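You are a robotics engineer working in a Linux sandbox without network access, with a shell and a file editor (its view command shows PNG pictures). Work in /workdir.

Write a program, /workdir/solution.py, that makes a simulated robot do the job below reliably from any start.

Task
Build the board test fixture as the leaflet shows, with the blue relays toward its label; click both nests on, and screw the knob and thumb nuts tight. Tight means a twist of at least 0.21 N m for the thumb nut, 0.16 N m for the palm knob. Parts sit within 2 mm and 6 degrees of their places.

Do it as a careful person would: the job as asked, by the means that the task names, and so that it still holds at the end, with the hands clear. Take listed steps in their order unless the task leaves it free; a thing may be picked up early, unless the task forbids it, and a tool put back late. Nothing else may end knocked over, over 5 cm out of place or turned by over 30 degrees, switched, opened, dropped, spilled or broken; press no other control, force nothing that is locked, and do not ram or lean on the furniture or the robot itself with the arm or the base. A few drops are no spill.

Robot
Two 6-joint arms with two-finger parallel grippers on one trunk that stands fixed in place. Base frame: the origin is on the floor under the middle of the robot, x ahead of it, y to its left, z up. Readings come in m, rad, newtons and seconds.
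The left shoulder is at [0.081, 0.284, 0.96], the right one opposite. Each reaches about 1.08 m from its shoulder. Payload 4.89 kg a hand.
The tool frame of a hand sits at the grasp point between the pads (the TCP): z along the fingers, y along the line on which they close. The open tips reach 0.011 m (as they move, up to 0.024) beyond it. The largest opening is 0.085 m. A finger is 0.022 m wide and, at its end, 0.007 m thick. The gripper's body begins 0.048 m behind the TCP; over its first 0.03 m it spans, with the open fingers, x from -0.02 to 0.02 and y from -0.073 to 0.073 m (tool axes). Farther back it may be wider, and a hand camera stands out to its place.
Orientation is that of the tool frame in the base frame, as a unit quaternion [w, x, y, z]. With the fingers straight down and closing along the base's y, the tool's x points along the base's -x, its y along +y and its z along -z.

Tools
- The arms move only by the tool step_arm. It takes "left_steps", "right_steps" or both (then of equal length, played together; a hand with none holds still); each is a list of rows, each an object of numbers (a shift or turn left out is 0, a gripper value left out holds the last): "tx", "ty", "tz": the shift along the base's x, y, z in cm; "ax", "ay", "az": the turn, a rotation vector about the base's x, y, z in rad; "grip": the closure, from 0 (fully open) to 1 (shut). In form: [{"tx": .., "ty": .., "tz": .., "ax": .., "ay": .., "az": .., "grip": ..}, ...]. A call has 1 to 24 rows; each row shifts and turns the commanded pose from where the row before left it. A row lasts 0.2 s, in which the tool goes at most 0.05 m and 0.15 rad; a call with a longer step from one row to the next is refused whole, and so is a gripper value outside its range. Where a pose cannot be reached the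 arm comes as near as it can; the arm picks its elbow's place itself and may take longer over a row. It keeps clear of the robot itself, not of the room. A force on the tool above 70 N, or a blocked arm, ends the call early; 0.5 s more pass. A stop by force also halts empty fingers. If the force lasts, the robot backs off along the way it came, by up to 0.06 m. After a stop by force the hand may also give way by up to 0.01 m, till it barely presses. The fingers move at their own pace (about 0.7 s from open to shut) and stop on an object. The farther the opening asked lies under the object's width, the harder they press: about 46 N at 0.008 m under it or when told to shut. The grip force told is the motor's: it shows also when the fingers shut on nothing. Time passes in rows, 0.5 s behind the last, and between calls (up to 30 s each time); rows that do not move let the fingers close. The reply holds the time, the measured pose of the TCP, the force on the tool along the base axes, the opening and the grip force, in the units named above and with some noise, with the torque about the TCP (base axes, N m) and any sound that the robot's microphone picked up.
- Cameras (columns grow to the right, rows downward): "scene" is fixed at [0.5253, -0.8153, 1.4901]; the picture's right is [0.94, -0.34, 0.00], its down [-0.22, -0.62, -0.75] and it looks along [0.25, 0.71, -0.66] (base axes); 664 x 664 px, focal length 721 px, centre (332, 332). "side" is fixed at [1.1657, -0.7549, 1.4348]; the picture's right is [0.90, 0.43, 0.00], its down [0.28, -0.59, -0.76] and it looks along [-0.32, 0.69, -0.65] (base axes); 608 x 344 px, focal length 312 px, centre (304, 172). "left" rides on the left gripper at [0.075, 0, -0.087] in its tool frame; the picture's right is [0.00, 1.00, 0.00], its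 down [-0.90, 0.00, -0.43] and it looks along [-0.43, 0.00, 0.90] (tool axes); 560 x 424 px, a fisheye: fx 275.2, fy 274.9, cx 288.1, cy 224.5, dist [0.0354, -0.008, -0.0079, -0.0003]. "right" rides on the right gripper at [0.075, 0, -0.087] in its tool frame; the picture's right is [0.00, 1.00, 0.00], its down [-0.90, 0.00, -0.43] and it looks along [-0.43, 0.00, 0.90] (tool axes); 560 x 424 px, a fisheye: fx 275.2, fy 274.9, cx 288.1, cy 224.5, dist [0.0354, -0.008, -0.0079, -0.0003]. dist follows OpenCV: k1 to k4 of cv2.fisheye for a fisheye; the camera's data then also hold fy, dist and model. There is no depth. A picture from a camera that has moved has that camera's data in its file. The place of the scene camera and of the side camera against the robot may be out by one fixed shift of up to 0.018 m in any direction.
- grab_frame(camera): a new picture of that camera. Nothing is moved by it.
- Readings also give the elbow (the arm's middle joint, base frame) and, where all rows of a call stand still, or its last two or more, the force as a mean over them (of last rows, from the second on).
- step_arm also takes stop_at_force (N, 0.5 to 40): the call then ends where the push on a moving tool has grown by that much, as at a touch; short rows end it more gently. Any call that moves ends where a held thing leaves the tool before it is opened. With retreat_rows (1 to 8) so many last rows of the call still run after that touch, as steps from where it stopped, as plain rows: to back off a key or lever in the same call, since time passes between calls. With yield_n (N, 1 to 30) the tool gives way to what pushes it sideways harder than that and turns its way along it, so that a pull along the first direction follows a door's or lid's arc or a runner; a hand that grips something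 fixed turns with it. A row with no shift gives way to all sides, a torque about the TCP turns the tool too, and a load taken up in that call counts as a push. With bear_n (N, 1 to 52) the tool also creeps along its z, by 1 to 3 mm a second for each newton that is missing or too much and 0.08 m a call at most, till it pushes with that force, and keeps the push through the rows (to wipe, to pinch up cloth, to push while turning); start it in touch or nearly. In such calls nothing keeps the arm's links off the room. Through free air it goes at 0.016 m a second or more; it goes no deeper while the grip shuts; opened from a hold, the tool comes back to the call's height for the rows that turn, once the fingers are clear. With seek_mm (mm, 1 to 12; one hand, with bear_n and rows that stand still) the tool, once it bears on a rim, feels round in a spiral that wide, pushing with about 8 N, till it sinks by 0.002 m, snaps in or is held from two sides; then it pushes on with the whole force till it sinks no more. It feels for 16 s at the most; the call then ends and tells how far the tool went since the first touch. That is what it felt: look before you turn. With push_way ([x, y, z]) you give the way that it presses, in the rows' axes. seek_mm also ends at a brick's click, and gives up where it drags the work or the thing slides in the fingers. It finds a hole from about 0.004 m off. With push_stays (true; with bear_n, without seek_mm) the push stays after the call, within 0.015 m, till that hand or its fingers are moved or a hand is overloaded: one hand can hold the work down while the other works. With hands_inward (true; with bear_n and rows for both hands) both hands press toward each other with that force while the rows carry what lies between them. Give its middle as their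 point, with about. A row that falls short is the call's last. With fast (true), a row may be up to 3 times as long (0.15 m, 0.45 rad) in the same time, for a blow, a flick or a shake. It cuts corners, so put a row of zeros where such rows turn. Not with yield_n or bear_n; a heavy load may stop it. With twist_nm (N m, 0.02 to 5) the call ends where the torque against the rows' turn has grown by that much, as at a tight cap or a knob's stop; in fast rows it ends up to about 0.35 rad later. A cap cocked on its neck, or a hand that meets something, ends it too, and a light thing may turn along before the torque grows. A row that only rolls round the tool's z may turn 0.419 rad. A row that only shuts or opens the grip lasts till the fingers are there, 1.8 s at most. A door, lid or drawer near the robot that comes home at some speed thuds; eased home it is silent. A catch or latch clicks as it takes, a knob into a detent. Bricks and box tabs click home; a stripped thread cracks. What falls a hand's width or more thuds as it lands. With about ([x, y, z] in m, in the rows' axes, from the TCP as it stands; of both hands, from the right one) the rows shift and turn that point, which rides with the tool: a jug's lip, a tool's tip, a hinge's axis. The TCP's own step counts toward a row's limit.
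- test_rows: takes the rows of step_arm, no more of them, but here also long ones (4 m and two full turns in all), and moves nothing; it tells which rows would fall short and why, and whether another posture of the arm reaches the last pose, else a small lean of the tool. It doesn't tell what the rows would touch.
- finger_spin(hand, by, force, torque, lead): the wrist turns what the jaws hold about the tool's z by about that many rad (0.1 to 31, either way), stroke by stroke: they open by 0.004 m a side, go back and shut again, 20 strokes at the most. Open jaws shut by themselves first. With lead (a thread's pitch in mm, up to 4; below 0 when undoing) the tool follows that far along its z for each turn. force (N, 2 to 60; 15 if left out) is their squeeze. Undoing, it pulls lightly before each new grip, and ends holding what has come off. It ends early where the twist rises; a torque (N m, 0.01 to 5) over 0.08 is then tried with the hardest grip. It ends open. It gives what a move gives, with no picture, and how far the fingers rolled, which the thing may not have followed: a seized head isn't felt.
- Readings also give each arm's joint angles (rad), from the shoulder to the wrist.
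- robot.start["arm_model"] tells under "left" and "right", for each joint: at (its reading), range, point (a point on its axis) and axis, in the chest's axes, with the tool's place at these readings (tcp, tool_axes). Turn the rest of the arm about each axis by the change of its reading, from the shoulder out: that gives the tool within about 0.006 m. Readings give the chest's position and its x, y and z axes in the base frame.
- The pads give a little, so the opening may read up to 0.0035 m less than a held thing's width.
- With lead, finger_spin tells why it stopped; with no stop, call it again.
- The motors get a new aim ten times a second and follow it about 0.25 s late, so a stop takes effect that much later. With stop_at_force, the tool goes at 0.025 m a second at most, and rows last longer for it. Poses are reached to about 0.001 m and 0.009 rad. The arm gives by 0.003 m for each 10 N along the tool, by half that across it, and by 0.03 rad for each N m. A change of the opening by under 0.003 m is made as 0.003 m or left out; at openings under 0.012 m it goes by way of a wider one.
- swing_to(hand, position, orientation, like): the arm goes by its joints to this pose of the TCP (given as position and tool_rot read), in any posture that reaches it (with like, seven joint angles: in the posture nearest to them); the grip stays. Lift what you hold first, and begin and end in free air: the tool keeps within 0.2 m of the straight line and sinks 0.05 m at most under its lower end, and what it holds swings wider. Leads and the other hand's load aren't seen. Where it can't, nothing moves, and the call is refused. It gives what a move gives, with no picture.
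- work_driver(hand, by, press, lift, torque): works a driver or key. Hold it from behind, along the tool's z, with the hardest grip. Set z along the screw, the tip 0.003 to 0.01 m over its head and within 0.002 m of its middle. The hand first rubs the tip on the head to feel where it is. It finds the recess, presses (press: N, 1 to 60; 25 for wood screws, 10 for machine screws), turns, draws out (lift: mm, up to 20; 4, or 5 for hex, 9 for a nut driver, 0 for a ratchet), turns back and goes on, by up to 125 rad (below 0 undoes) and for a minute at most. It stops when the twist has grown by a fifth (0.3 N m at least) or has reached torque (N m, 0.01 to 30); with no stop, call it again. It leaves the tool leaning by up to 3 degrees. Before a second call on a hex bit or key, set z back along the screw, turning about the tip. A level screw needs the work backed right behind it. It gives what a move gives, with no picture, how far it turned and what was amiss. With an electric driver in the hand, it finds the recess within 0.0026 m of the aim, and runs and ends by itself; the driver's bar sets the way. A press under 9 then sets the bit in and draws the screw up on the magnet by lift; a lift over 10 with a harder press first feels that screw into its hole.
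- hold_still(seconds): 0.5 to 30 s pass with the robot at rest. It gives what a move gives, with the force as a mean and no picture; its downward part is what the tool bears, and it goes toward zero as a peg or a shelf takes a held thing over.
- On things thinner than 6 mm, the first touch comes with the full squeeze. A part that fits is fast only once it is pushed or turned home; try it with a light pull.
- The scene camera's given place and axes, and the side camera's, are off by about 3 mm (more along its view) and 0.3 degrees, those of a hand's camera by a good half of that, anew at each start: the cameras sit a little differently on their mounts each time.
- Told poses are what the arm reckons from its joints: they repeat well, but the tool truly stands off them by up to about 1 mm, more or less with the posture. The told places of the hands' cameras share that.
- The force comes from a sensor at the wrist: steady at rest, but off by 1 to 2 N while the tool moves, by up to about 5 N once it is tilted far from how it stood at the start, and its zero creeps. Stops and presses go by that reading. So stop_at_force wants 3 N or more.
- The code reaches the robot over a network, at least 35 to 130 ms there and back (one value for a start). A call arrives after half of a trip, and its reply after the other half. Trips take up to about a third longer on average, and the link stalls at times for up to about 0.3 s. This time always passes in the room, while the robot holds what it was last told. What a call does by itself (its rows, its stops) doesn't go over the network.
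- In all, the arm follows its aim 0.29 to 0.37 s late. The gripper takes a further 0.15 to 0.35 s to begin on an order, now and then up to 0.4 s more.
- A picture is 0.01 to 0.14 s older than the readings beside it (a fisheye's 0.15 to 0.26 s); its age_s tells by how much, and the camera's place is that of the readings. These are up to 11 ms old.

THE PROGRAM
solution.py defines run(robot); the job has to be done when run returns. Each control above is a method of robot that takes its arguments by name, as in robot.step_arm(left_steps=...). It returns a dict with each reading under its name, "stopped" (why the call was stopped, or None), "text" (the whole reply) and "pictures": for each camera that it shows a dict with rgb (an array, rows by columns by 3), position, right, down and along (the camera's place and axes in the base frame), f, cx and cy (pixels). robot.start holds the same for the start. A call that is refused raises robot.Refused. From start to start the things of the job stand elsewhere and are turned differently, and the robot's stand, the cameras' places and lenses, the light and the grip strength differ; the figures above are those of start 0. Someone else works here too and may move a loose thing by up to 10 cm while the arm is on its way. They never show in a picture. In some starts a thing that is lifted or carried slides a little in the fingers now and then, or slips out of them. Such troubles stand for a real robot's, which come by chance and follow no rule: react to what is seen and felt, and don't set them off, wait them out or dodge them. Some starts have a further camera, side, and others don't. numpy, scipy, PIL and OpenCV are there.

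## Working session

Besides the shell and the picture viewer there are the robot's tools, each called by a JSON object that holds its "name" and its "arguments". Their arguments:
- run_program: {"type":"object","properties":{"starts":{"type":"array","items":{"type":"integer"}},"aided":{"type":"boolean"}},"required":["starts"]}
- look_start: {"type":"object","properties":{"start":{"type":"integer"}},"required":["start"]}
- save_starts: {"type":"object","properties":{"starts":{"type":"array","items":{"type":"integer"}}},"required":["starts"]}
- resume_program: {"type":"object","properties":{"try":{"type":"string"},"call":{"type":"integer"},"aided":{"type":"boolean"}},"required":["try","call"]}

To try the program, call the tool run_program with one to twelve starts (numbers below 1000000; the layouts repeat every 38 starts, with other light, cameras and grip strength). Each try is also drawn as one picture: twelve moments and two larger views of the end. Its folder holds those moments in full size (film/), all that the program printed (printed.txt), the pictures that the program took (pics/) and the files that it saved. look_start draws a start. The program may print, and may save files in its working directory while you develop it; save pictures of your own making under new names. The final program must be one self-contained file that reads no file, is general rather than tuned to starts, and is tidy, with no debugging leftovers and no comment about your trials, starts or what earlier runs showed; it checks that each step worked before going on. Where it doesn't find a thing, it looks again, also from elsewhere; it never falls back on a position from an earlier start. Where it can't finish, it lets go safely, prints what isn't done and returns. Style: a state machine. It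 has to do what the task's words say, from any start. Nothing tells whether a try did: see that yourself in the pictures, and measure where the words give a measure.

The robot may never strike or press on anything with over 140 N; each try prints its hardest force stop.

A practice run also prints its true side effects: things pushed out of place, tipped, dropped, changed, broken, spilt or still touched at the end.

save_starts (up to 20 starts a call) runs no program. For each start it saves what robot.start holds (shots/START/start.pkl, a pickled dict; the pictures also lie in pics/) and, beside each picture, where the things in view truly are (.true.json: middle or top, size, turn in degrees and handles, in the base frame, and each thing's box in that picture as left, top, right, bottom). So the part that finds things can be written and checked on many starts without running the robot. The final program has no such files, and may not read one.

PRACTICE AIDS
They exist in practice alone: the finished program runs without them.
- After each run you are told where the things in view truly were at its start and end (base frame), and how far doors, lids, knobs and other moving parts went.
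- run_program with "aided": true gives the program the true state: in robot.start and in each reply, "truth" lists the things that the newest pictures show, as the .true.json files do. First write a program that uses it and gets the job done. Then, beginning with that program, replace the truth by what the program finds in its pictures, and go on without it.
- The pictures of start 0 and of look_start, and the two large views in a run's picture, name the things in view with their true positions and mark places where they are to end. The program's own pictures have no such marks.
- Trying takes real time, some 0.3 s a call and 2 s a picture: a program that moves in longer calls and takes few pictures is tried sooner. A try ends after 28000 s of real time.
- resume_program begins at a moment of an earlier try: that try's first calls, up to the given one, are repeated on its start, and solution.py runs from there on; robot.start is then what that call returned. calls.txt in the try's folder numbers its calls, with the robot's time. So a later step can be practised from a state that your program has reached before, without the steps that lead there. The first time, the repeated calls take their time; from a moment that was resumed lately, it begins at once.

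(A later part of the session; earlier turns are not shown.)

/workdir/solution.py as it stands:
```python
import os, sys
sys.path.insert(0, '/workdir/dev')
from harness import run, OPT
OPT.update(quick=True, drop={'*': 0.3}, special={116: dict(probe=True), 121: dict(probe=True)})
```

```bash
cd /workdir && cat src/h_job.py
```

```text
# ---------------------------------------------------------------- the job

# Where the hands first look for the leaflet: x, y and heading of the left hand, then of the right.
LOOKOUTS = (((0.5, 0.28, 0), (0.55, -0.5, -0.3)), ((0.66, 0.17, -0.3), (0.7, -0.2, 0)),
            ((0.6, 0.25, 0.4), (0.62, -0.38, -0.7)), ((0.5, 0.1, 0), (0.45, -0.3, -0.2)))
# Where a thing that is looked at lies in the tool's axes; searches also give the columns and rows of their grid.
SEARCHES = ((5, 2, (0.05, 0.03, 0.19)), (9, 4, (0.03, 0, 0.11)))
CLOSE_UPS = ((0.025, 0.04, 0.085), (0.025, -0.04, 0.085))
ROUND_ABOUT = ((0.03, 0.07, 0.15), (0.03, -0.07, 0.15), (0.1, 0, 0.13), (-0.01, 0, 0.12))
MOST_SETBACKS, MOST_SETBACKS_IN_ALL = 16, 90
THREAD_PITCH = 1.1 * MM
TWIST_RESERVE = 0.17


class Setback(Exception):
    """A step did not work as planned."""


class Job:
    """A state machine: each state does one step, checks it, and returns the next state."""

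    def __init__(self, robot):
        self.arms, self.world = Arms(robot), World()
        self.hand = self.kind = self.part = self.plan = self.seat = self.last_seen = None
        self.holding = self.shaken = self.lost = self.finished = False
        self.views, self.shunned, self.missed, self.unsearched = [], [], [], []
        self.free_thread = self.setbacks = self.setbacks_in_all = 0

    def run(self):
        state = self.find_bench
        while state:
            try:
                state = state()
            except Exception as trouble:
                print(f"{state.__name__}: {trouble}")
                self.setbacks, self.setbacks_in_all = self.setbacks + 1, self.setbacks_in_all + 1
                state = self.recover if self.patience() > -4 else None
        missing = [kind.name for kind in STEPS for _ in self.world.free_seats(kind)]
        print("The fixture is built." if self.finished else "Not done: " + ", ".join([*missing, "tightening the nuts"]))

    def patience(self):
        return min(MOST_SETBACKS - self.setbacks, MOST_SETBACKS_IN_ALL - self.setbacks_in_all)

    # ------------------------------------------------------------ states: finding

    def find_bench(self):
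        for lookout in LOOKOUTS:
            self.arms.play({hand: self.arms.path(hand, [tool_pose((x, y, 1.06), heading) @ turn(-0.4 * Y)] * 3)
                            for hand, (x, y, heading) in zip(HANDS, lookout)})
            self.views += [self.arms.look(hand) for hand in HANDS]
            if len(self.views) > 2:
                self.world.find_furniture(self.views)
                if match(LEAFLET, self.world.leaflet, self.views) > 0.38:
                    return self.survey
        return None

    def survey(self):
        world = self.world
        for spot in self.bench_spots(5, 2):
            self.views += self.peek(spot, (0.02, 0, 0.21))
        for index, view in enumerate(self.views):
            self.views[index] = self.arms.develop(view.hand, view.picture, view.tool, view.width)
        world.find_furniture(self.views)
        world.scenery = [(LEAFLET, world.leaflet), *find_cartons(self.views, world.top)]
        world.update(self.views, KINDS.values())
        return self.choose

    def choose(self):
        """Picks the next part, first of all one that has fallen on the fixture."""
        world, kind = self.world, self.world.due
        if kind is not self.kind:
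            self.kind, self.shunned, self.missed, self.unsearched, self.setbacks = kind, [], [], [], 0
        if self.patience() <= 0:
            return self.withdraw
        if self.lost:
            return self.follow
        if not world.base or kind and not world.all(kind):
            return self.search
        if not kind:
            return self.tighten
        self.part = max(world.all(kind), key=lambda part: (min(part.score, CERTAIN) + 0.1 * world.on_fixture(part)
                                                           - 0.06 * self.failures(part)))
        return self.audit if self.shaken and not world.on_fixture(self.part) else self.study

    def follow(self):
        """Looks round the place where a part went missing."""
        self.lost = False
        self.scan([(self.last_seen, offset) for offset in ROUND_ABOUT], lambda: not self.world.lacks(self.kind))
        return self.choose

    def search(self):
        """Looks over all the bench, outward from where a part last went missing, and then again from lower down."""
        world = self.world
        if not self.unsearched:
            start = self.bench_spots(1, 1)[0] if self.last_seen is None else self.last_seen
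            for columns, rows, offset in SEARCHES:
                spots = sorted(self.bench_spots(columns, rows), key=lambda spot: np.linalg.norm(spot - start))
                self.unsearched += [(spot, offset) for spot in spots]
        if self.scan(self.unsearched, lambda: world.base and (self.holding or not self.kind or world.all(self.kind))):
            return self.carry if self.holding else self.choose
        self.setbacks += MOST_SETBACKS // 3
        raise Setback("nothing found")

    def study(self):
        """Looks closely at the chosen part and its neighbours, and plans how to move it."""
        world, kind, spot = self.world, self.kind, self.part.middle
        draft = plan_move(world, self.part, self.shunned)
        world.forget(self.part)
        misses = sum(np.linalg.norm(missed - spot) < 0.025 for missed in self.missed)
        world.update(self.close_ups(spot, [draft.hand] if draft else HANDS, first=misses), [kind], spot)
        world.try_pose(kind, self.part.pose, self.views)
        part = min(world.all(kind), key=lambda part: np.linalg.norm(part.middle - spot), default=None)
        if not world.base or not part or np.linalg.norm(part.middle - spot) > 0.025:
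            self.setbacks += 0.5
            self.missed.append(spot)
            self.last_seen, self.lost = spot, self.part.score > CERTAIN and world.lacks(kind)
            return self.choose
        self.part, seat = part, world.seat_under(part)
        if seat is not None and part.score > CERTAIN:
            return self.fasten(seat, (inverse(world.base.pose @ seat) @ part.pose)[2, 3])
        by_way_of_bench = self.shaken and kind.long
        self.shaken = world.on_fixture(part)
        self.plan = (not by_way_of_bench and plan_move(world, part, self.shunned)
                     or plan_move(world, part, self.shunned, to_seat=False))
        return self.grasp if self.plan and self.failures(part) % 3 < 2 else self.drag

    # ------------------------------------------------------------ states: moving a part

    def grasp(self):
        plan, part, arms = self.plan, self.part, self.arms
        shape, others = part.kind.shape, self.world.bodies(part)
        self.shunned.append(plan.pick)
        arms.jaws(plan.hand, plan.opening)
        self.travel(plan.hand, raised(plan.pick, 0.035))
        views, own = [*self.views, self.look()], part.pose[:3, :3]
        spin = 0.01 if part.kind.symmetry == ROUND else 3
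        pose = fit(shape, part.pose, views, leeway((2, 2, 1), (0.3, 0.3, spin), own), 3 * MM, others)
        pose = fit(shape, pose, views[-1:], leeway((0.4, 0.4, 0.05), (0.01, 0.01, 0.01)), 2 * MM, others)
        if match(shape, pose, views[-1:], others) < 0.4 * part.score:
            self.last_seen = part.middle
            raise Setback(f"the {part.kind.name} has moved")
        pick = pose @ inverse(part.pose) @ plan.pick
        self.go(raised(pick, 0.03), pick, stride=0.01, stop_at_force=6)
        self.expect_at(pick, 3.5 * MM)
        arms.jaws(plan.hand, plan.grip.width - 10 * MM)
        if abs(arms.width(plan.hand) - plan.grip.width) > 3.5 * MM:
            raise Setback(f"the fingers missed the {part.kind.name}")
        plan.hold = shift((inverse(arms.tool(plan.hand)) @ pick)[:3, 3] * (1, 0, 1)) @ plan.hold
        self.world.forget(part)
        self.holding = True
        if self.go(raised(arms.aim[plan.hand], 0.03), stride=0.01, stop_at_force=12):
            self.holding = False
            self.world.things.append(part)
            raise Setback(f"the {part.kind.name} is stuck")
        return self.carry if plan.goal.seat is not None else self.set_down

    def drag(self):
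        """Draws a part that cannot be gripped toward the open, under the tips of the shut fingers."""
        hand, *course = plan_drag(self.world, self.part, self.shunned)
        self.shunned.append(course[0] if hand else shift(self.part.middle))
        if not hand:
            raise Setback(f"no way to get at the {self.kind.name}")
        tool, way = course
        self.arms.jaws(hand, 0)
        self.travel(hand, raised(tool, 8 * MM))
        self.lower(2 * MM, 4)
        pressed = raised(self.arms.tool(hand), -1.8 * MM)
        self.go(shift(0.05 * way) @ pressed, shift(way) @ pressed, stride=5 * MM, stop_at_force=16)
        self.rise()
        self.part.pose = shift(way / 2) @ self.part.pose
        self.setbacks += 0.5
        return self.choose

    def carry(self):
        """Brings the part beside its seat, to see the fixture as it now stands, and then over it."""
        world, kind = self.world, self.kind
        if not world.base:
            return self.search
        if not self.aim_at(seat_goals(world, kind)):
            return self.set_down
        hover = self.over_goal((kind.lead_in + 15) * MM)
        inward = np.sign(hover[:3, 1] @ (ARM_AXIS[self.hand] - hover[:3, 3])) or 1
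        self.cross(self.hand, hover @ shift(Y * inward * (0.7 * kind.shape.radius + 0.015)))
        self.views = [self.look()]
        if not self.track_base(self.views, 7 * MM):
            return self.search
        self.travel(self.hand, self.over_goal((kind.lead_in + 5) * MM))
        self.views.append(self.look())
        return self.insert if self.track_base(self.views, 2.5 * MM) else self.search

    def insert(self):
        """Lowers the part onto its seat, and feels for the seat if it stops too high."""
        kind, rest = self.kind, self.kind.rest * MM
        highest = max(rest, min(place_lifts(Space(self.world), self.plan, self.plan.goal))) + 2.2 * MM
        self.go(self.over_goal((kind.lead_in + 2) * MM))
        for _ in range(3):
            if not self.lower(self.height_over_goal() - rest, 5 if kind.twist else 8):
                raise Setback(f"the {kind.name} met no seat")
            if self.height_over_goal() < highest:
                return self.push_home if kind.clicks else self.release
            self.arms.bear(self.hand, 12, seek_mm=3.5)
            self.expect_held()
            if kind.drop > 5:
                highest = max(highest, (kind.lead_in - 8) * MM)
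        raise Setback(f"the {kind.name} does not go in")

    def push_home(self):
        for force in (18, 28, 36):
            if not self.has_clicked():
                self.arms.bear(self.hand, force)
        return self.release

    def release(self):
        height = self.height_over_goal()
        self.let_go(Z)
        self.world.things.append(self.part)
        return self.fasten(self.plan.goal.seat, height)

    def set_down(self):
        """Stands the held part on a free place of the bench."""
        part, near = self.part, self.plan.goal.pose[:3, 3]
        self.cross(self.hand, self.arms.aim[self.hand])
        self.look()
        if not self.aim_at(bench_goals(self.world, Space(self.world), part.kind, near)):
            raise Setback(f"no place for the {part.kind.name}")
        self.travel(self.hand, self.over_goal(10 * MM))
        self.lower(10 * MM, 4)
        self.let_go(-self.arms.aim[self.hand][:3, 2])
        part.pose = self.plan.goal.pose
        self.world.things.append(part)
        self.setbacks += 0.5
        return self.choose

    # ------------------------------------------------------------ states: fastening

    def fasten(self, seat, height):
        """Chooses the state that follows once a part stands at some height over its seat."""
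        self.seat, self.free_thread = seat, height - 1.2 * MM
        self.part.pose = self.world.base.pose @ seat
        if self.kind.clicks and not self.has_clicked():
            return self.press_on
        return self.screw if self.kind.twist else self.check

    def press_on(self):
        """Presses a nest's rim down with the finger tips until it clicks."""
        plan = plan_move(self.world, self.part, [])
        if not plan:
            raise Setback("no way to press on the nest")
        self.arms.jaws(plan.hand, plan.grip.width - 11 * MM)
        self.travel(plan.hand, raised(plan.pick, 0.025))
        self.lower(0.015, 8)
        for force in (25, 40, 52):
            self.arms.bear(self.hand, force)
            if self.has_clicked():
                self.rise()
                return self.check
        raise Setback("the nest does not click")

    def screw(self):
        """Spins a knob or nut down its free thread with a light grip; the nuts are tightened once both are on."""
        kind, angle = self.kind, 2 * np.pi * self.free_thread / THREAD_PITCH
        stroke = self.reach_for(kind, self.seat)
        pace = 3 if stroke[0, 2, 2] < -0.999 else 1
        while angle > 0.5:
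            poses = stroke[:int(angle / STROKE_STEP) + 1:pace]
            self.pinch(kind, 3.3 * MM)
            stopped = self.arms.play({self.hand: [*poses[1:], poses[-1]]}, fast=pace > 1, twist_nm=0.25)
            self.wind_back(kind, poses[:self.nearest(poses) + 1], fast=pace > 1)
            angle -= angle if stopped else (len(poses) - 1) * pace * STROKE_STEP
        if len(kind.places) == 1:
            self.turn_tight(kind, stroke)
        self.rise()
        return self.check

    def check(self):
        """Looks whether the part sits in its place."""
        self.world.forget(self.part)
        self.world.assemble([*self.world.fitted, (self.kind, self.seat)])
        self.confirm(self.kind, self.seat, [self.look()])
        return self.choose

    def audit(self):
        """Looks whether a mishap has knocked anything out of its seat, as long as no plate holds it there."""
        world = self.world
        if world.fitted and not any(kind.long for kind, _ in world.fitted):
            views = self.close_ups(world.base.middle, HANDS, first=len(CLOSE_UPS), count=3)
            if not self.track_base(views, 7 * MM):
                return self.search
            for kind, seat in world.fitted:
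                self.confirm(kind, seat, views)
        self.shaken = False
        return self.choose

    def tighten(self):
        """Tightens one nut, the other, and the first once more."""
        for kind, seat in self.world.fitted[-1:] + self.world.fitted[-2:]:
            self.turn_tight(kind, self.reach_for(kind, seat))
            self.rise()
        self.finished = True
        return self.withdraw

    # ------------------------------------------------------------ states: troubles and the end

    def recover(self):
        """Backs the hand off upward, and has a part that it still holds put down."""
        self.shaken = True
        if self.hand and not self.holding and self.arms.reading[self.hand + "_grasp_force"] > 5:
            self.arms.jaws(self.hand, self.arms.width(self.hand) + 8 * MM)
        if self.hand:
            self.cross(self.hand, raised(self.arms.aim[self.hand], 0.02))
        if not self.world.scenery:
            return self.find_bench
        return self.set_down if self.holding else self.choose

    def withdraw(self):
        self.cross(self.hand, PARKED[self.hand])
        return None

    # ------------------------------------------------------------ moves

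    def go(self, *goals, **options):
        stopped = self.arms.move(self.hand, *goals, **options)
        if "leant on" in self.arms.reading["text"]:
            self.world.berth = min(self.world.berth + 0.012, 0.1)
        self.expect_held()
        return stopped

    def expect_held(self):
        """Notices a lost part and notes where to look for it."""
        slipped = "left the tool" in (self.arms.reading["stopped"] or "")
        if self.holding and (slipped or self.arms.width(self.hand) < self.plan.grip.width - 5 * MM):
            self.holding, self.lost, self.unsearched = False, True, []
            self.last_seen = np.r_[self.arms.tool(self.hand)[:2, 3], BENCH + 0.02]
            self.shunned.pop()
            raise Setback(f"the {self.part.kind.name} slipped out")

    def expect_at(self, tool, tolerance=6 * MM):
        off = gap(tool, self.arms.tool(self.hand))
        if np.linalg.norm(off[:3]) > tolerance or np.linalg.norm(off[3:]) > 3 * DEG:
            raise Setback(f"the {self.hand} hand was held up")

    def cross(self, hand, goal):
        """Takes a hand over everything to above a pose, with the other hand out of its way."""
        if hand != self.hand and goal is not PARKED[hand]:
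            self.cross(OTHER[hand], PARKED[OTHER[hand]])
        self.hand = hand
        bodies = [(hand_shape(round(self.arms.width(hand), 2)), frame()), *self.load()]
        outline = np.vstack([apply(pose, cloud(shape, 0.02)) for shape, pose in bodies])
        route = Space(self.world).route(hand, self.arms.aim[hand], goal, outline)
        for leg in route[:1], route[1:]:
            if np.abs(gap(self.arms.aim[hand], leg[-1])).max() > 2 * MM:
                self.go(*leg)
                self.expect_at(leg[-1])

    def travel(self, hand, goal):
        self.cross(hand, goal)
        if np.abs(gap(self.arms.aim[hand], goal)[:3]).max() > MM:
            self.go(goal, stride=0.02, stop_at_force=8)
            self.expect_at(goal)

    def lower(self, distance, force):
        """Goes straight down, a little farther than needed, and tells whether the tool met something."""
        return self.go(raised(self.arms.aim[self.hand], -distance - 9 * MM), stride=3 * MM, stop_at_force=force)

    def rise(self, way=Z):
        self.go(within_reach(self.hand, shift(0.03 * way) @ self.arms.aim[self.hand]), stride=0.01)

    def let_go(self, way):
        self.arms.jaws(self.hand, self.plan.release)
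        self.holding = False
        self.rise(way)

    def aim_at(self, goals):
        """Chooses among goals for the part as it now lies in the hand."""
        plan = cheapest(Space(self.world), self.part.kind, [replace(self.plan, cost=0, taken=True)], goals)
        self.plan = plan or self.plan
        return plan

    def over_goal(self, height):
        goal = self.plan.goal
        if goal.seat is not None:
            goal.pose = self.world.base.pose @ goal.seat
        return raised(goal.pose, height) @ inverse(self.plan.hold)

    def height_over_goal(self):
        return self.arms.tool(self.hand)[2, 3] - self.over_goal(0)[2, 3]

    def has_clicked(self):
        return self.arms.clicks > sum(kind.clicks for kind, _ in self.world.fitted)

    # ------------------------------------------------------------ turning

    def reach_for(self, kind, seat):
        """Sets the open fingers round a knob or nut and returns the stroke with which they can turn it."""
        base = self.world.base.pose
        hand, stroke = plan_stroke(self.world, kind, seat)
        self.arms.jaws(hand, kind.grips[0].width + 9 * MM)
        self.travel(hand, raised(stroke[0], 0.03))
        if not self.track_base([self.look()], 3 * MM):
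            raise Setback("the fixture has moved")
        stroke = self.world.base.pose @ inverse(base) @ stroke
        self.go(raised(stroke[0], 0.025), stroke[0], stride=0.01, stop_at_force=6)
        self.expect_at(stroke[0], 2.5 * MM)
        return stroke

    def pinch(self, kind, squeeze):
        self.arms.jaws(self.hand, kind.grips[0].width - squeeze)
        if self.arms.width(self.hand) < kind.grips[0].width - 4.5 * MM:
            raise Setback(f"the fingers missed the {kind.name}")

    def wind_back(self, kind, poses, **options):
        self.arms.jaws(self.hand, kind.grips[0].width + 9 * MM)
        self.arms.play({self.hand: [*poses[-2::-1], poses[0]]}, **options)
        if np.abs(gap(poses[0], self.arms.tool(self.hand))[:3]).max() > MM:
            self.go(poses[0])
        self.expect_at(poses[0], 2.5 * MM)

    def nearest(self, poses):
        """Which pose of a stroke the hand has got to, by the roll of its wrist."""
        roll = Posture(self.hand, self.arms.tool(self.hand)).roll
        return np.abs(Posture(self.hand, np.array(poses)).roll - roll).argmin()

    def turn_tight(self, kind, stroke):
        """Turns on, in small steps wherever the thread resists, until the wrist feels the twist at rest."""
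        arms, hand, patience = self.arms, self.hand, 6
        fine = [nudged(a, gap(a, b) * share) for a, b in zip(stroke, stroke[1:]) for share in (0, 0.5)]
        for _ in range(int(60 / (len(stroke) * STROKE_STEP)) + 1):
            idle, at = arms.torque(hand)[2], 0
            self.pinch(kind, 10 * MM)
            while at < len(fine) - 2:
                if patience:
                    stopped, at = arms.play({hand: [fine[at + 1]] * 2}), at + 1
                else:
                    run = fine[at + 2:at + 21:2]
                    stopped = arms.play({hand: run + run[-1:]}, twist_nm=0.15)
                    at = self.nearest(fine) if stopped else at + 2 * len(run)
                felt = arms.torque(hand)[2] - idle
                if felt >= kind.twist + TWIST_RESERVE:
                    arms.jaws(hand, kind.grips[0].width + 9 * MM)
                    return
                patience = 9 if stopped or abs(felt) > 0.2 else max(patience - 1, 0)
            self.wind_back(kind, stroke[:-1])
        raise Setback(f"the {kind.name} does not tighten")

    # ------------------------------------------------------------ looks

    def load(self):
        return [(self.part.kind.shape, self.plan.hold)] if self.holding else []

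    def look(self):
        """Takes a picture, and sees in it how a held part lies in the fingers."""
        view = self.arms.look(self.hand, self.load())
        if self.holding:
            self.plan.hold = seen_in_hand(self.part.kind, self.plan.hold, view, self.world.bodies())
        return view

    def peek(self, target, offset, hands=HANDS, earlier=()):
        """A list with the view of a target, or an empty one if no hand gets a view of it."""
        found = Space(self.world).viewpoint([self.hand] if self.holding else hands, target, offset, earlier)
        if not found:
            return []
        if not self.holding and self.arms.width(found[0]) < OPEN - MM:
            self.cross(found[0], self.arms.aim[found[0]])
            self.arms.jaws(found[0], OPEN)
        self.cross(*found)
        return [self.look()]

    def close_ups(self, spot, hands, first=0, count=2):
        """Some views of a spot, from the first viewpoints that can be reached."""
        self.views = []
        for offset in np.roll(CLOSE_UPS + ROUND_ABOUT, -first, axis=0):
            if len(self.views) < count:
                self.views += self.peek(spot, offset, hands, self.views)
        return self.views

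    def scan(self, stations, found):
        """Works off a list of places to look at until what is missing is found, and tells whether it was."""
        views = []
        while stations:
            views = views[-2:] + self.peek(*stations.pop(0), earlier=views[-2:])
            self.world.update(views, [self.kind] * (not self.holding))
            if found():
                return True
        return False

    def confirm(self, kind, seat, views):
        """Looks closer at a fitted part that views leave in doubt, and counts it as loose if it is not in its seat."""
        world, spot = self.world, apply(self.world.base.pose @ seat, kind.shape.middle)
        if not world.sits(kind, seat, views, 0.55):
            views = self.close_ups(spot, HANDS)
            if not self.track_base(views, 3 * MM) or not world.sits(kind, seat, views, 0.33):
                world.assemble([done for done in world.fitted if done[1] is not seat])
                self.last_seen, self.lost, self.unsearched = spot, True, []
                raise Setback(f"the {kind.name} is not in its place")

    def track_base(self, views, search):
        """Refits the fixture; forgets it if it is no longer there."""
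        base = self.world.base
        shape, others = base.kind.shape, self.world.bodies(base)
        base.pose = fit(shape, aligned(base.pose, Z, Z), views, leeway((5, 5, 1), (0.2, 0.2, 2)), search, others)
        if match(shape, base.pose, views, others) < 0.4:
            self.world.forget(base)
        return self.world.base

    def bench_spots(self, columns, rows):
        """Points that cover the bench, in a zigzag from left to right."""
        across, back = (np.arange(columns) + 0.5) / columns * 1.1 - 0.55, (np.arange(rows) + 0.5) / rows * 0.48 - 0.33
        return [apply(self.world.top, np.array([x, y, 0])) for k, x in enumerate(across) for y in back[::(-1) ** k]]

    def failures(self, part):
        return sum(np.linalg.norm((pick[:3, 3] - part.middle)[:2]) < 0.015 for pick in self.shunned)


def run(robot):
    Job(robot).run()
```

```bash
cd /workdir && cat dev/harness.py && cat dev/tq.py
```

```text
"""Logs states; used by dev solution.py and for offline replay."""
import lib,time,traceback
from lib import *
from rec import Rec,read
def lean(t): return np.arccos(np.clip(-t[2,2],-1,1))/DEG
def short(p): return f"{p.hand[0]} c{total_cost(p):.1f} lean{lean(p.pick):.0f}/{lean(p.goal.pose@inverse(p.hold)):.0f} g{(p.opening-p.grip.width)*500:.0f}/{(p.release-p.grip.width)*500:.0f}{' RELAY' if p.goal.seat is None else ''}" if p else 'NONE'
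def r1(v): return np.round(v,1).tolist()
OPT={}
STATES='find_bench survey choose search study drag grasp carry insert push_home release set_down press_on screw check audit follow tighten recover withdraw'.split()
def snap(J,R,name):
    W=J.world;A=J.arms;P=J.plan
    th=lambda t:t and (t.kind.name,t.pose,t.score,t.sharpness)
    d=dict(n=R.n,state=name,leaflet=W.leaflet,top=W.top,cartons=[b[0].solids[0].rings for b in W.scenery[1:]],things=[th(t) for t in W.things],fitted=[(k.name,p) for k,p in W.fitted],
      part=th(J.part),kind=J.kind and J.kind.name,plan=P and (P.hand,P.grip.__dict__,P.hold,P.pick,P.cost,P.opening,P.goal.__dict__,P.release),
      arms={k:v for k,v in A.__dict__.items() if k not in('robot','reading','told_mounts') and not callable(v)},tm={h:[np.median(v,0)]*5 if v else [] for h,v in A.told_mounts.items()},
      job={k:v for k,v in J.__dict__.items() if k not in('arms','world','kind','part','plan','views') and not callable(v)},views=[getattr(v,'n',0) for v in J.views])
    with open('snaps.pkl','ab') as f: pickle.dump(d,f)
def snaps(run,start):
    from rec import folder
    f=open(folder(run,start)+'/snaps.pkl','rb');L=[]
    while True:
        try: L.append(pickle.load(f))
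        except EOFError: return L
def restore(J,d):
    W=J.world;K={k.name:k for k in KINDS.values()};W.leaflet=d['leaflet'];W.top=d.get('top',W.leaflet@shift(-.13*Y))
    W.scenery=[(LEAFLET,W.leaflet)]+[(Shape([Solid(r/MM,'card')]),d.get('top',W.leaflet)) for r in d['cartons']]
    W.things=[Thing(K[t[0]],*t[1:]) for t in d['things']]
    if d['fitted']:
        W.assemble([(K[k],p) for k,p in d['fitted']])
    J.kind=K.get(d['kind']);t=d['part']
    J.part=t and next((x for x in W.things if np.array_equal(x.pose,t[1])),Thing(K[t[0]],*t[1:]))
    if d['plan']:
        p=d['plan'];g=Grip.__new__(Grip);g.__dict__=p[1];J.plan=Plan(p[0],g,*p[2:6],Goal(**p[6]),p[7])
    J.arms.__dict__.update(d['arms']);J.arms.told_mounts=d['tm'];J.__dict__.update(d['job'])
def at_call(run,start,n,state=None,out=sys.stdout):
    """A Job as it stood at the last state that began at or before call n, on the recorded replies."""
    d=[d for d in snaps(run,start) if d['n']<=n and state in(None,d['state'])][-1]
    R=Replay(run,start,9999);J=make(R,out);restore(J,d);R.n=d['n']
    J.arms.reading=[r for c,k,r in R.L[:R.n+1] if c!='grab_frame'][-1]
    def view(i,load=()):
        keep=R.n,J.arms.reading;R.n=i-1;J.arms.reading=[r for c,k,r in R.L[:i] if c!='grab_frame'][-1]
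        v=J.arms.look(R.L[i][1]['camera'],load);R.n,J.arms.reading=keep;return v
    J.view=view;J.pics=lambda a,b:[i for i in range(a,min(b+1,len(R.L))) if R.L[i][0]=='grab_frame']
    J.views=[view(i) for i in d['views'][-3:] if i];J.state=d['state']
    return J
def make(R,out):
    J=Job(R);t0=time.process_time();T0=time.time()
    def log(*a): print(f'[{R.n}]',*a,file=out,flush=True)
    J.log=log
    def vs(k,pose):
        T=[t for t in getattr(R,'truth',[]) if t['name'].split()[-1]==k.name.split()[-1] and (k.name.split()[-1]!='plate' or t['name']==k.name)];m=apply(pose,k.shape.middle)
        if not T: return ''
        t=min(T,key=lambda t:np.linalg.norm(m-t['centre']));d=(m-t['centre'])*1e3;tilt=np.arccos(np.clip(pose[2,2],-1,1))/DEG
        if np.abs(d).max()>40 and k.name in('nest','thumb nut'): return ''
        if k.reversible and abs(180-tilt-t['tilt'])<abs(tilt-t['tilt']): tilt=180-tilt
        return ('ERR' if np.abs(d).max()>2.5 or abs(tilt-t['tilt'])>4 else 'err')+f"({d[0]:.0f},{d[1]:.0f},{d[2]:.0f};{tilt:.0f}/{t['tilt']})"
    def wrap(name):
        f=getattr(J,name)
        def g():
            J.state=name
            if isinstance(R,Rec): snap(J,R,name)
            try: n=f()
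            except Setback as e: log(name,'SETBACK',e,(J.arms.reading['stopped'] or '')[:90]);raise
            except Exception as e: log(name,'CRASH',traceback.format_exc()[-700:]);raise
            x=''
            if name=='survey': x=[(t.kind.name.split()[-1],round(float(t.score),2)) for t in J.world.things if t.score<CERTAIN],len(J.world.things),r1(J.world.top[:2,3]*1e3)
            if name=='study': x=f'{J.kind.name} {r1(J.part.middle*1e3)} up{J.part.pose[2,2]:.2f} s{J.part.score:.2f} {short(J.plan) if n.__name__=="grasp" else ""} {vs(J.part.kind,J.part.pose)} cpu{time.process_time()-t0:.0f} t{J.arms.reading["time"]:.0f} real{(time.time()-T0)/60:.0f}'
            if name=='choose' and J.kind and J.kind.name==OPT.get('stop'): n=J.withdraw
            if name=='study' and OPT.get('quick') and J.kind.twist: lib.THREAD_PITCH=.012;J.turn_tight=lambda k,s:J.arms.jaws(J.hand,.04)
            if name=='choose' and OPT.get('quick') and not J.kind: n=J.withdraw
            if name in('insert','push_home'): x=f'h{J.height_over_goal()*1e3:.1f} clicks{J.arms.clicks}'
            if x or name in('search','follow','audit','recover','set_down','press_on','drag','withdraw'): log(name,'>',n and n.__name__,x,[(r1(t.middle*1e3),round(float(t.score),2)) for t in J.world.all(J.kind) if t.sharpness<1100 or t.score<.65] if name in('search','follow') else '')
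            return n
        g.__name__=name;setattr(J,name,g)
    for s in STATES:
        if hasattr(J,s): wrap(s)
    def after(obj,name,fn):
        f=getattr(obj,name)
        def g(*a,**k):
            b=J.world.base and J.world.base.pose
            r=f(*a,**k);fn(r,b,*a,**k);return r
        setattr(obj,name,g)
    after(J,'track_base',lambda r,b,*a:log('  base',r and r1(mm(gap(b,r.pose)))))
    after(J.arms,'bear',lambda r,b,h,f,**k:log('  SEEK' if k else '  bear',f,J.plan and r1(mm(gap(J.over_goal(0),J.arms.tool(h)))),J.arms.reading.get('heard')))
    after(J,'lower',lambda r,b,*a:log('  lower',bool(r),J.plan and r1(mm(gap(J.over_goal(0),J.arms.tool(J.hand))))))
    def sat(r,b,k,seat,V,least):
        W=J.world;O=[(BASE,b),*((d.shape,b@p) for d,p in W.fitted if p is not seat)]
        log('  sits' if r and least>.4 else '  SITS',bool(r),k.name,len(V),round(match(k.shape,b@seat,V,O),2),'empty',[round(float(match(k.shape,b@p,V,W.bodies())),2) for p in W.free_seats(k)],vs(k,b@seat))
    after(J.world,'sits',sat)
    after(J,'turn_tight',lambda r,b,k,s:log('  tight',k.name,f'lean{lean(s[0]):.0f} n{len(s)} t{J.arms.reading["time"]:.0f} real{(time.time()-T0)/60:.0f}'))
    after(J.arms,'call',lambda r,b,*a,**k:(J.arms.reading.get('heard') not in(None,'snap') and log('  HEARD',J.arms.reading.get('heard')),[log('  SHORT',J.state,v,x*('leant' in x)) for x,v in J.arms.reading.items() if 'out of reach' in x or 'leant' in x]))
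    after(J.arms,'look',lambda r,*a:setattr(r,'n',R.n))
    if not hasattr(lib,'_sih'): lib._sih=lib.seen_in_hand
    lib.seen_in_hand=lib._sih
    after(lib,'seen_in_hand',lambda r,b,k,h,v,o:log('  hold',r1(mm(gap(h,r))),round(match(k.shape,v.tool@r,[v],o),2),vs(k,v.tool@r)))
    return J
def run(robot):
    for st,o in OPT.get('special',{}).items():
        f=glob.glob(f'/workdir/runs/*_start{st}/*/000_scene.json')[0]
        if np.allclose(json.load(open(f))['position'],robot.start['pictures']['scene']['position'],atol=1e-5): OPT.clear();OPT.update(o);break
    J=make(Rec(robot),open('log.txt','w'));J.log(os.getcwd()[-14:],list(OPT))
    if 'resume' in OPT:
        run,start,n=OPT['resume'];d=[d for d in snaps(run,start) if d['n']==n][0];restore(J,d);J.find_bench=getattr(J,d['state']);J.setbacks=0
    if 'drop' in OPT: sabotage(J,np.random.default_rng(int(robot.start['left_position'][0]*1e4)))
    J.run()
    if OPT.get('probe') and J.finished:
        for kind,seat in J.world.fitted[-3:]:
            S=J.reach_for(kind,seat);A=J.arms;h=J.hand;m=len(S)//2
            A.play({h:[*S[1:m+1],S[m]]});idle=A.torque(h)[2];J.pinch(kind,10*MM);T=[A.torque(h)[2]-idle]
            for k in range(1,15):
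                A.play({h:[S[m]@turn(-Z*.045*k)]*2});T.append(A.torque(h)[2]-idle)
            J.log('PROBE',kind.name,np.round(T,2).tolist());A.jaws(h,kind.grips[0].width+9*MM);J.rise()
def sabotage(J,rng):
    """Dev only: opens the jaws somewhere on a carry, to practise picking dropped parts up."""
    play=J.arms.play;seen={}
    def f(paths,**k):
        key=len(J.world.fitted);h=J.hand
        if J.state=='carry' and J.holding:
            if key not in seen: seen[key]=rng.random()<OPT['drop'].get(J.kind.name,OPT['drop'].get('*',0))
            P=paths[h];far=np.linalg.norm((P[-1]-J.arms.aim[h])[:2,3])
            if seen[key] and far>.015 and (rng.random()<.75 or np.linalg.norm((P[-1]-J.over_goal(0))[:2,3])<.005):
                seen[key]=False;cut=min(rng.integers(1,len(P)-1)+2,24);rows=[J.arms._row(h,p,1) for p in P[:cut]]
                rows[max(len(rows)-3,0)]['grip']=max(0,1-(J.plan.grip.width+.012)/OPEN)
                J.arms.call('step_arm',**{h+'_steps':rows});J.log('  DROP',J.kind.name,r1(J.arms.tool(h)[:3,3]*1e3))
                return J.arms.jaws(h,J.plan.grip.width-.01)
        return play(paths,**k)
    J.arms.play=f
class End(BaseException): pass
class Replay:
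    class Refused(Exception): pass
    def __init__(s,run,start,upto): s.L=read(run,start);s.start=s.L[0][2];s.n=0;s.upto=min(upto,len(s.L)-1)
    def __getattr__(s,name):
        def call(**k):
            if s.n>=s.upto: raise End
            s.n+=1
            if s.L[s.n][0]!=name: print('diverged at',s.n);raise End
            s.truth=s.L[s.n][2].get('truth') or [];return s.L[s.n][2]
        return call
def replay(run,start,upto,out=None):
    J=make(Replay(run,start,upto),out or open('/dev/null','w'))
    try: J.run()
    except End: pass
    return J
import sys;sys.path.insert(0,'/workdir/dev')
from rec import read
run,st=sys.argv[1].split(':');L=read(run,st)
for i in range(int(sys.argv[2]),min(len(L),int(sys.argv[3])+1)):
    n,k,r=L[i]
    if n=='grab_frame': print(f'\n[{i}]pic',end=' ');continue
    h=k.get('hand') or ('left' if 'left_steps' in k else 'right');S=k.get(h+'_steps',[{}])
    a=-sum(s.get('az',0) for s in S);t=r[h+'_wrist_torque'][2]
    if 'grip' in S[0] and len(S)==1: print(f"g{r[h+'_gripper_width']*1e3:.0f}({t:.2f},z{r[h+'_wrist_force'][2]:.0f})",end=' ')
    else: print(f"{a:.2f}{'!' if r['stopped'] else ''}:{t:.2f}".replace('0.03:',':').replace('0.04:',':').replace('0.','.')+(f"z{r[h+'_wrist_force'][2]:.0f}" if a>1 else ''),end=' ')
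```

```bash
cd /workdir && tail -30 runs/027_start116/log.txt | cut -c1-220; echo; tail -22 runs/027_start121/log.txt | cut -c1-220; cat src/e_arms.py
```

```text
[504]   hold [-0.2, -0.0, -0.0, 0.1, 0.1, -0.2] 0.92 
[504]   base [-1.2, 0.2, 0.8, 0.0, 0.2, -0.1]
[507]   hold [-0.0, -0.0, 0.1, 0.1, -0.0, -0.2] 0.92 
[507]   base [-0.1, -0.1, -0.1, -0.0, 0.0, 0.0]
[509]   lower True [0.5, -0.2, 7.0, 0.3, -0.0, -0.4]
[509] insert > release h7.0 clicks2 
[514]   base [1.3, 0.3, 0.2, 0.0, -0.3, 0.1]
[541]   sits True thumb nut 1 0.76 empty [0.06] 
[547] study > grasp thumb nut [650.8, -456.1, 748.9] up1.00 s0.99 r c0.0 lean1/0 g6/6 err(-0,1,2;1/0) cpu92 t1033 real23 
[557]   hold [-0.2, -0.0, -0.1, 0.0, -0.1, -0.1] 0.93 err(0,0,1;0/1)
[557]   base [-1.2, -0.3, 0.2, 0.0, 0.3, -0.0]
[560]   hold [-0.0, -0.0, 0.0, 0.0, -0.1, -0.1] 0.92 err(0,0,2;0/1)
[560]   base [0.2, 0.0, 0.0, -0.0, -0.0, 0.0]
[562]   lower True [0.0, 0.0, 7.3, 0.0, -0.0, -0.1]
[562] insert > release h7.3 clicks2 
[567]   base [1.4, 0.6, 0.1, -0.1, -0.1, -0.1]
[601]   sits True thumb nut 1 0.65 empty [] err(1,1,1;0/0)
[604]   base [0.1, 0.2, -0.0, 0.0, -0.0, -0.0]
[629]   tight thumb nut lean0 n42 t1185 real28
[636]   base [-0.8, -1.4, -0.7, -0.0, -0.1, -0.0]
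[653]   tight thumb nut lean0 n41 t1233 real30
[660]   base [0.4, 1.4, 0.1, 0.2, -0.1, 0.2]
[668]   tight thumb nut lean0 n42 t1262 real31
[672] withdraw > None  
[676]   base [-0.3, -1.2, -0.3, -0.0, 0.1, -0.1]
[693] PROBE palm knob [0.03, -0.28, -0.28, -0.27, -0.23, -0.21, -0.19, -0.17, -0.12, -0.09, -0.05, -0.02, -0.03, -0.02, -0.02]
[700]   base [0.3, 0.7, 0.3, 0.0, -0.1, 0.1]
[717] PROBE thumb nut [-0.01, -0.1, -0.08, -0.06, -0.07, -0.11, -0.14, -0.08, -0.07, -0.13, -0.14, -0.07, -0.05, -0.04, -0.06]
[723]   base [0.1, 0.2, 0.0, 0.0, 0.1, 0.1]
[740] PROBE thumb nut [0.01, -0.05, 0.01, -0.02, 0.2, -0.09, -0.29, -0.51, -0.51, -0.53, -0.49, -0.48, -0.44, -0.47, -0.42]

[620] study > grasp thumb nut [631.6, -115.3, 747.3] up1.00 s0.98 r c0.0 lean0/0 g6/6 err(-0,1,0;0/0) cpu144 t1148 real25 
[630]   hold [-0.1, -0.0, 0.2, -0.0, 0.1, 0.1] 0.89 err(-0,0,0;0/0)
[630]   base [-0.4, 0.2, 0.1, 0.1, -0.0, 0.2]
[633]   hold [-0.2, 0.0, 0.3, -0.0, 0.0, 0.1] 0.89 err(1,1,-0;0/0)
[633]   base [0.1, 0.3, 0.1, 0.1, -0.0, 0.0]
[635]   lower True [0.8, 0.3, 7.0, 0.0, 0.0, 0.1]
[635] insert > release h7.0 clicks2 
[640]   base [1.1, 0.1, 0.2, -0.1, -0.1, -0.0]
[671]   sits True thumb nut 1 0.64 empty [] err(1,1,0;0/0)
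[674]   base [-0.1, -0.3, 0.2, -0.1, -0.1, -0.1]
[720]   tight thumb nut lean0 n42 t1318 real32
[725]   base [-0.9, -0.1, -0.8, 0.1, 0.2, 0.1]
[752]   tight thumb nut lean0 n42 t1369 real35
[758]   base [1.0, 0.3, -0.1, -0.0, -0.2, -0.0]
[768]   tight thumb nut lean0 n42 t1396 real35
[771] withdraw > None  
[776]   base [-0.4, 0.1, 0.1, 0.0, 0.1, -0.0]
[793] PROBE palm knob [0.0, -0.28, -0.29, -0.27, -0.24, -0.21, -0.18, -0.15, -0.11, -0.1, -0.05, -0.03, -0.02, -0.04, -0.03]
[799]   base [-0.5, -0.2, -0.5, -0.0, 0.0, -0.1]
[816] PROBE thumb nut [0.0, -0.14, -0.17, -0.14, -0.18, -0.18, -0.15, -0.16, -0.12, -0.14, -0.14, -0.15, -0.15, -0.14, -0.13]
[823]   base [0.5, 0.1, 0.2, 0.0, -0.2, 0.3]
[840] PROBE thumb nut [0.13, 0.13, 0.2, -0.16, -0.46, -0.55, -0.67, -0.55, -0.49, -0.52, -0.56, -0.51, -0.47, -0.52, -0.47]


# ---------------------------------------------------------------- arms

DOWN = frame(np.diag([-1.0, 1.0, -1.0]))
SIDE = {"left": 1, "right": -1}
OTHER = {"left": "right", "right": "left"}
ARM_AXIS = {hand: np.array([0.06, 0.42 * SIDE[hand], 0.96]) for hand in HANDS}
ARM_LENGTH, ARM_OFFSET, WRIST_LINK, TOOL_LINK = 0.816, 0.134, 0.1, 0.242
ROLL_LIMIT = 2.9


class Posture:
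    """How an arm stands for one tool pose or a stack of them."""

    def __init__(self, hand, tools):
        pointing, back = tools[..., :3, 2], -tools[..., :3, 0]
        self.wrist = tools[..., :3, 3] - TOOL_LINK * pointing
        out = self.wrist - ARM_AXIS[hand]
        radius = np.maximum(np.hypot(out[..., 0], out[..., 1]), 0.14)
        self.azimuth = np.arctan2(out[..., 1], out[..., 0]) + SIDE[hand] * np.arcsin(ARM_OFFSET / radius)
        leftward = np.stack([-np.sin(self.azimuth), np.cos(self.azimuth), 0 * radius], -1)
        ahead = unit(np.cross(pointing, leftward))
        self.bend = self.wrist - WRIST_LINK * ahead
        self.forearm = self.bend + SIDE[hand] * ARM_OFFSET * leftward
        span = np.linalg.norm(self.forearm - ARM_AXIS[hand], axis=-1)
        self.slack = np.minimum(ARM_LENGTH - span, np.minimum(span - 0.14, radius - 0.27))
        self.roll = np.arctan2(-(np.cross(ahead, back) * pointing).sum(-1), (ahead * back).sum(-1))


def tool_pose(at, heading=0.0, lean=(0, 0, 0)):
    return shift(at) @ turn(lean) @ turn(Z * heading) @ DOWN


def tool_coordinates(hand, tool):
    """Position, heading as wound up in the wrist, and lean of a tool pose."""
    upright = aligned(tool, Z, -Z)
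    posture = Posture(hand, tool)
    wound = posture.azimuth + posture.roll
    heading = np.arctan2(-upright[1, 0], -upright[0, 0])
    heading = wound + (heading - wound + np.pi) % (2 * np.pi) - np.pi
    return np.r_[tool[:3, 3], heading, gap(upright, tool)[3:]]


def between(hand, start, goal, stride=0.045):
    """Poses from one to another in steps that fit a row and keep the wrist in its range."""
    a, b = tool_coordinates(hand, start), tool_coordinates(hand, goal)
    turning = np.hypot(b[3] - a[3], np.linalg.norm(b[4:] - a[4:])) + 0.4 * np.linalg.norm(b[4:] - a[4:])
    count = int(max(np.linalg.norm(b[:3] - a[:3]) / stride, turning / 0.148)) + 1
    return [tool_pose(c[:3], c[3], c[4:]) for c in np.linspace(a, b, count + 1)[1:]]


def within_reach(hand, tool):
    """Draws a pose in toward the shoulder until the arm reaches it."""
    for _ in range(4):
        lacking = 0.006 - Posture(hand, tool).slack
        inward = (ARM_AXIS[hand] - tool[:3, 3]) * (1, 1, 0)
        if lacking > 0:
            tool = shift(unit(inward) * lacking * np.sign(np.linalg.norm(inward) - 0.55)) @ tool
    return tool


class Arms:
    """The robot's controls in terms of tool poses."""

    def __init__(self, robot):
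        self.robot, self.reading, self.clicks = robot, robot.start, 0
        self.aim = {hand: self.tool(hand) for hand in HANDS}
        self.told_mounts, self.mount_errors, self.casts = ({hand: [] for hand in HANDS} for _ in range(3))

    def tool(self, hand):
        rot = Rotation.from_quat(np.roll(self.reading[hand + "_tool_rot"], -1)).as_matrix()
        return frame(rot, self.reading[hand + "_position"])

    def width(self, hand):
        return self.reading[hand + "_gripper_width"]

    def torque(self, hand):
        return np.array(self.reading[hand + "_wrist_torque"])

    def call(self, control, **arguments):
        """Runs a control and tells why it stopped early, if it did."""
        self.reading = getattr(self.robot, control)(**arguments)
        self.clicks += "snap" in str(self.reading.get("heard"))
        for hand in HANDS:
            off = gap(self.aim[hand], self.tool(hand))
            strayed = np.linalg.norm(off[:3]) > 1.5 * MM or np.linalg.norm(off[3:]) > 1.5 * DEG
            self.aim[hand] = nudged(self.aim[hand], off if strayed else 0.5 * off)
        return self.reading["stopped"]

    def path(self, hand, goals, stride=0.045):
        corners = [self.aim[hand], *goals]
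        return [pose for a, b in zip(corners, corners[1:]) for pose in between(hand, a, b, stride)]

    def play(self, paths, **options):
        """Moves the hands through lists of poses, a row for each."""
        pace = 3 if options.get("fast") else 1
        for first in range(0, max(map(len, paths.values())), 24):
            count = min(24, max(map(len, paths.values())) - first)
            steps = {hand + "_steps": [self._row(hand, path[min(first + k, len(path) - 1)], pace) for k in range(count)]
                     for hand, path in paths.items()}
            stopped = self.call("step_arm", **steps, **options)
            if stopped:
                return stopped
        return None

    def _row(self, hand, pose, pace):
        step = gap(self.aim[hand], pose)
        step /= max(1, np.linalg.norm(step[:3]) / pace / 0.0499, np.linalg.norm(step[3:]) / pace / 0.1499)
        self.aim[hand] = nudged(self.aim[hand], step)
        return dict(zip(("tx", "ty", "tz", "ax", "ay", "az"), map(float, step * (100, 100, 100, 1, 1, 1))))

    def move(self, hand, *goals, stride=0.045, **options):
        path = self.path(hand, goals, stride)
        return self.play({hand: path + path[-1:] * 2}, **options)

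    def bear(self, hand, force, **options):
        """Pushes straight down on the spot."""
        rows = {hand + "_steps": [{"tz": 0.0}] * 4}
        return self.call("step_arm", **rows, bear_n=force, push_way=[0, 0, -1], **options)

    def jaws(self, hand, width):
        return self.call("step_arm", **{hand + "_steps": [{"grip": float(np.clip(1 - width / OPEN, 0, 1))}]})

    def look(self, hand, load=()):
        """Takes a picture; the first ones also calibrate the camera by the finger pads and the bench."""
        picture = self.robot.grab_frame(camera=hand)["pictures"][hand]
        axes = np.column_stack([picture[name] for name in ("right", "down", "along")])
        told = frame(Rotation.from_matrix(axes).as_matrix(), picture["position"])
        self.told_mounts[hand].append(gap(MOUNT, inverse(self.tool(hand)) @ told))
        tool = told @ inverse(nudged(MOUNT, np.median(self.told_mounts[hand], axis=0)))
        if self.width(hand) > OPEN - MM and len(self.casts[hand]) < 15:
            raw = View(hand, picture, tool, MOUNT, self.width(hand))
            pads = fit(*raw.riders[0], [raw], leeway((3, 3, 3), (0.01, 0.01, 0.01)), 6 * MM)
            self.mount_errors[hand].append((inverse(tool) @ pads)[:3, 3])
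            self.casts[hand].append(raw.cast)
        return self.develop(hand, picture, tool, self.width(hand), load)

    def develop(self, hand, picture, tool, width, load=()):
        mount = shift(-np.median(self.mount_errors[hand], axis=0)) @ MOUNT
        return View(hand, picture, tool, mount, width, np.median(self.casts[hand], axis=0), load)
```

```bash
cd /workdir && python3 dev/tq.py 27:116 604 741; echo; echo; python3 dev/tq.py 27:121 674 841; echo; cat runs/027_start116/printed.txt | tail -40 | cut -c1-300
```

```text
[604]pic -.00:.00 g28(-0.02,z0) .07:.02 .07:.03 .07:.02 .07:.04 .07:.04 .07:.03 1.40:.03z4 1.40!:-.15z-1 .09:.12 .08:.14 .07:.14 .07:.14 .07:.18 .07:.18 .07:.22 .07:.28 .07:.27 .07:.27 .07:.29 .07:.34 .07:.32 .07:.38 g37(-0.01,z0) .00:-.03 g36(-0.01,z-0) .00:-.02 .63:-.03 -2.28:-.02 -.00:-.01 
[636]pic -.00:-.01 g26(-0.01,z0) .07:.03 .07:.06 .07:.05 .07:.04 .07:.06 .07:.06 1.40:.07z0 1.40:.07z0 1.40!:-.15z0 :.08 .08:.13 .07:.13 .07:.13 .07:.73 g36(0.02,z-1) .00:-.03 g37(0.01,z0) -2.56:-.02 -3.55:-.02 -.58:.00 -.00:.00 
[660]pic -.00:-.03 g28(-0.02,z-0) .07:.19 .07:.15 .07:.04 .07:-.03 .07:.38 g36(-0.02,z-0) .00:-.02 .00:-.01 3.50:-.02z-1 .29:-.01 g39(0.00,z-0) -2.42:-.01 -.00:.00 
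[676]pic .00:.01 2.94:-.01z-0 g29(0.02,z-0) -:-.29 -.05:-.29 -.05:-.28 -.05:-.24 -:-.22 -.05:-.20 -:-.18 -.05:-.13 -:-.10 -:-.06 -:-.03 -:-.04 -:-.03 -:-.03 g39(0.00,z-0) .00:.00 g36(-0.02,z-1) .11:.00 -3.44:-.04 -.43:-.05 
[700]pic -.00:-.02 2.80:-.03z-0 g28(-0.04,z-0) -:-.13 -.05:-.11 -.05:-.09 -.05:-.10 -.05:-.14 -:-.17 -.05:-.11 -.05:-.10 -.05:-.16 -.05:-.17 -:-.10 -:-.08 -:-.07 -:-.09 g37(0.00,z-1) .00:-.03 g37(-0.03,z-0) -2.43:-.01 -.00:.00 
[723]pic -.00:-.03 2.94:-.04z-1 g28(-0.03,z0) -:-.09 -.05:-.03 -:-.06 -:.16 -:-.13 -.05:-.33 -.05:-.55 -.05:-.55 -.05:-.57 -.05:-.53 -.05:-.52 -.05:-.48 -:-.51 -:-.46 g36(-0.02,z-0) 


[674]pic .00:.04 g28(0.05,z1) .07:.05 .07:.06 .07:.06 .07:.05 .07:.06 .07:.06 1.40:.05z4 1.40:.05z3 1.40:.09z5 .98:.10 g37(0.04,z0) -3.36:.03 -2.24:.04 g28(0.05,z1) 1.40!:-.09z0 :.11 .07:.14 .07:.16 .07:.15 .07:.14 .07:.16 .07:.17 .07:.19 .07:.19 1.40!:-.10z0 .09:.23 .08:.26 .07:.30 .07:.30 .07:.33 .07:.35 .07:.36 .07:.37 .07:.33 .07:.32 .07:.28 .07:.22 .07:.16 .07:.04 .07:-.04 .07:.25 .08:.40 .07:.44 g37(0.02,z1) -.00:.01 g36(-0.02,z2) 1.91:.03z-0 -2.48:-.01 
[725]pic -.00:.00 g26(0.01,z2) .07:.04 .07:.04 .07:.04 .07:.04 .07:.06 .07:.05 1.40:.06z8 1.40:.09z9 1.40!:-.15z2 .07:.12 .08:.15 .07:.15 .07:.17 .07:.18 .07:.15 .07:.22 .07:.20 .07:.19 .07:.16 .07:.23 .07:.28 .07:.23 .07:.24 .07:.57 g37(-0.01,z2) -.00:-.02 g37(0.03,z-0) -2.35:-.02 -3.51:.02 -.44:.04 
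[758]pic -.00:.04 g28(-0.05,z2) .08:.37 .07:.26 .07:.15 .07:.07 .07:-.07 .07:.25 .07:.69 g36(0.03,z0) .00:.02 3.45:.03z1 -.00:.02 g39(0.03,z0) -3.51:.01 -.44:.02 .00:.03 
[776]pic -.00:.05 2.80:.02z1 g29(0.02,z1) -.05:-.26 -.05:-.27 -.05:-.25 -:-.22 -.05:-.19 -:-.16 -.05:-.13 -:-.09 -:-.08 -:-.03 -:-.01 -.05:.00 -:-.02 -.05:-.01 g39(0.02,z1) .00:.01 g37(-0.01,z2) 1.78:.01z0 -2.49:.00 
[799]pic .00:.00 2.94:.00z2 g28(0.00,z3) -:-.14 -.05:-.17 -.05:-.14 -.05:-.18 -.05:-.18 -:-.15 -.05:-.16 -:-.12 -.05:-.14 -:-.14 -.05:-.15 -:-.15 -.05:-.14 -.05:-.13 g36(0.00,z2) -.00:-.01 g36(0.02,z0) .18:-.01 -3.50:.02 -.45:.02 
[823]pic -.00:.03 2.94:.03z1 g27(0.16,z1) -:.16 -:.23 -.05:-.13 -.05:-.43 -.05:-.52 -.05:-.64 -.05:-.52 -.05:-.46 -.05:-.49 -:-.53 -:-.48 -:-.44 -:-.49 -.05:-.44 g36(0.02,z0) 
The fixture is built.
```

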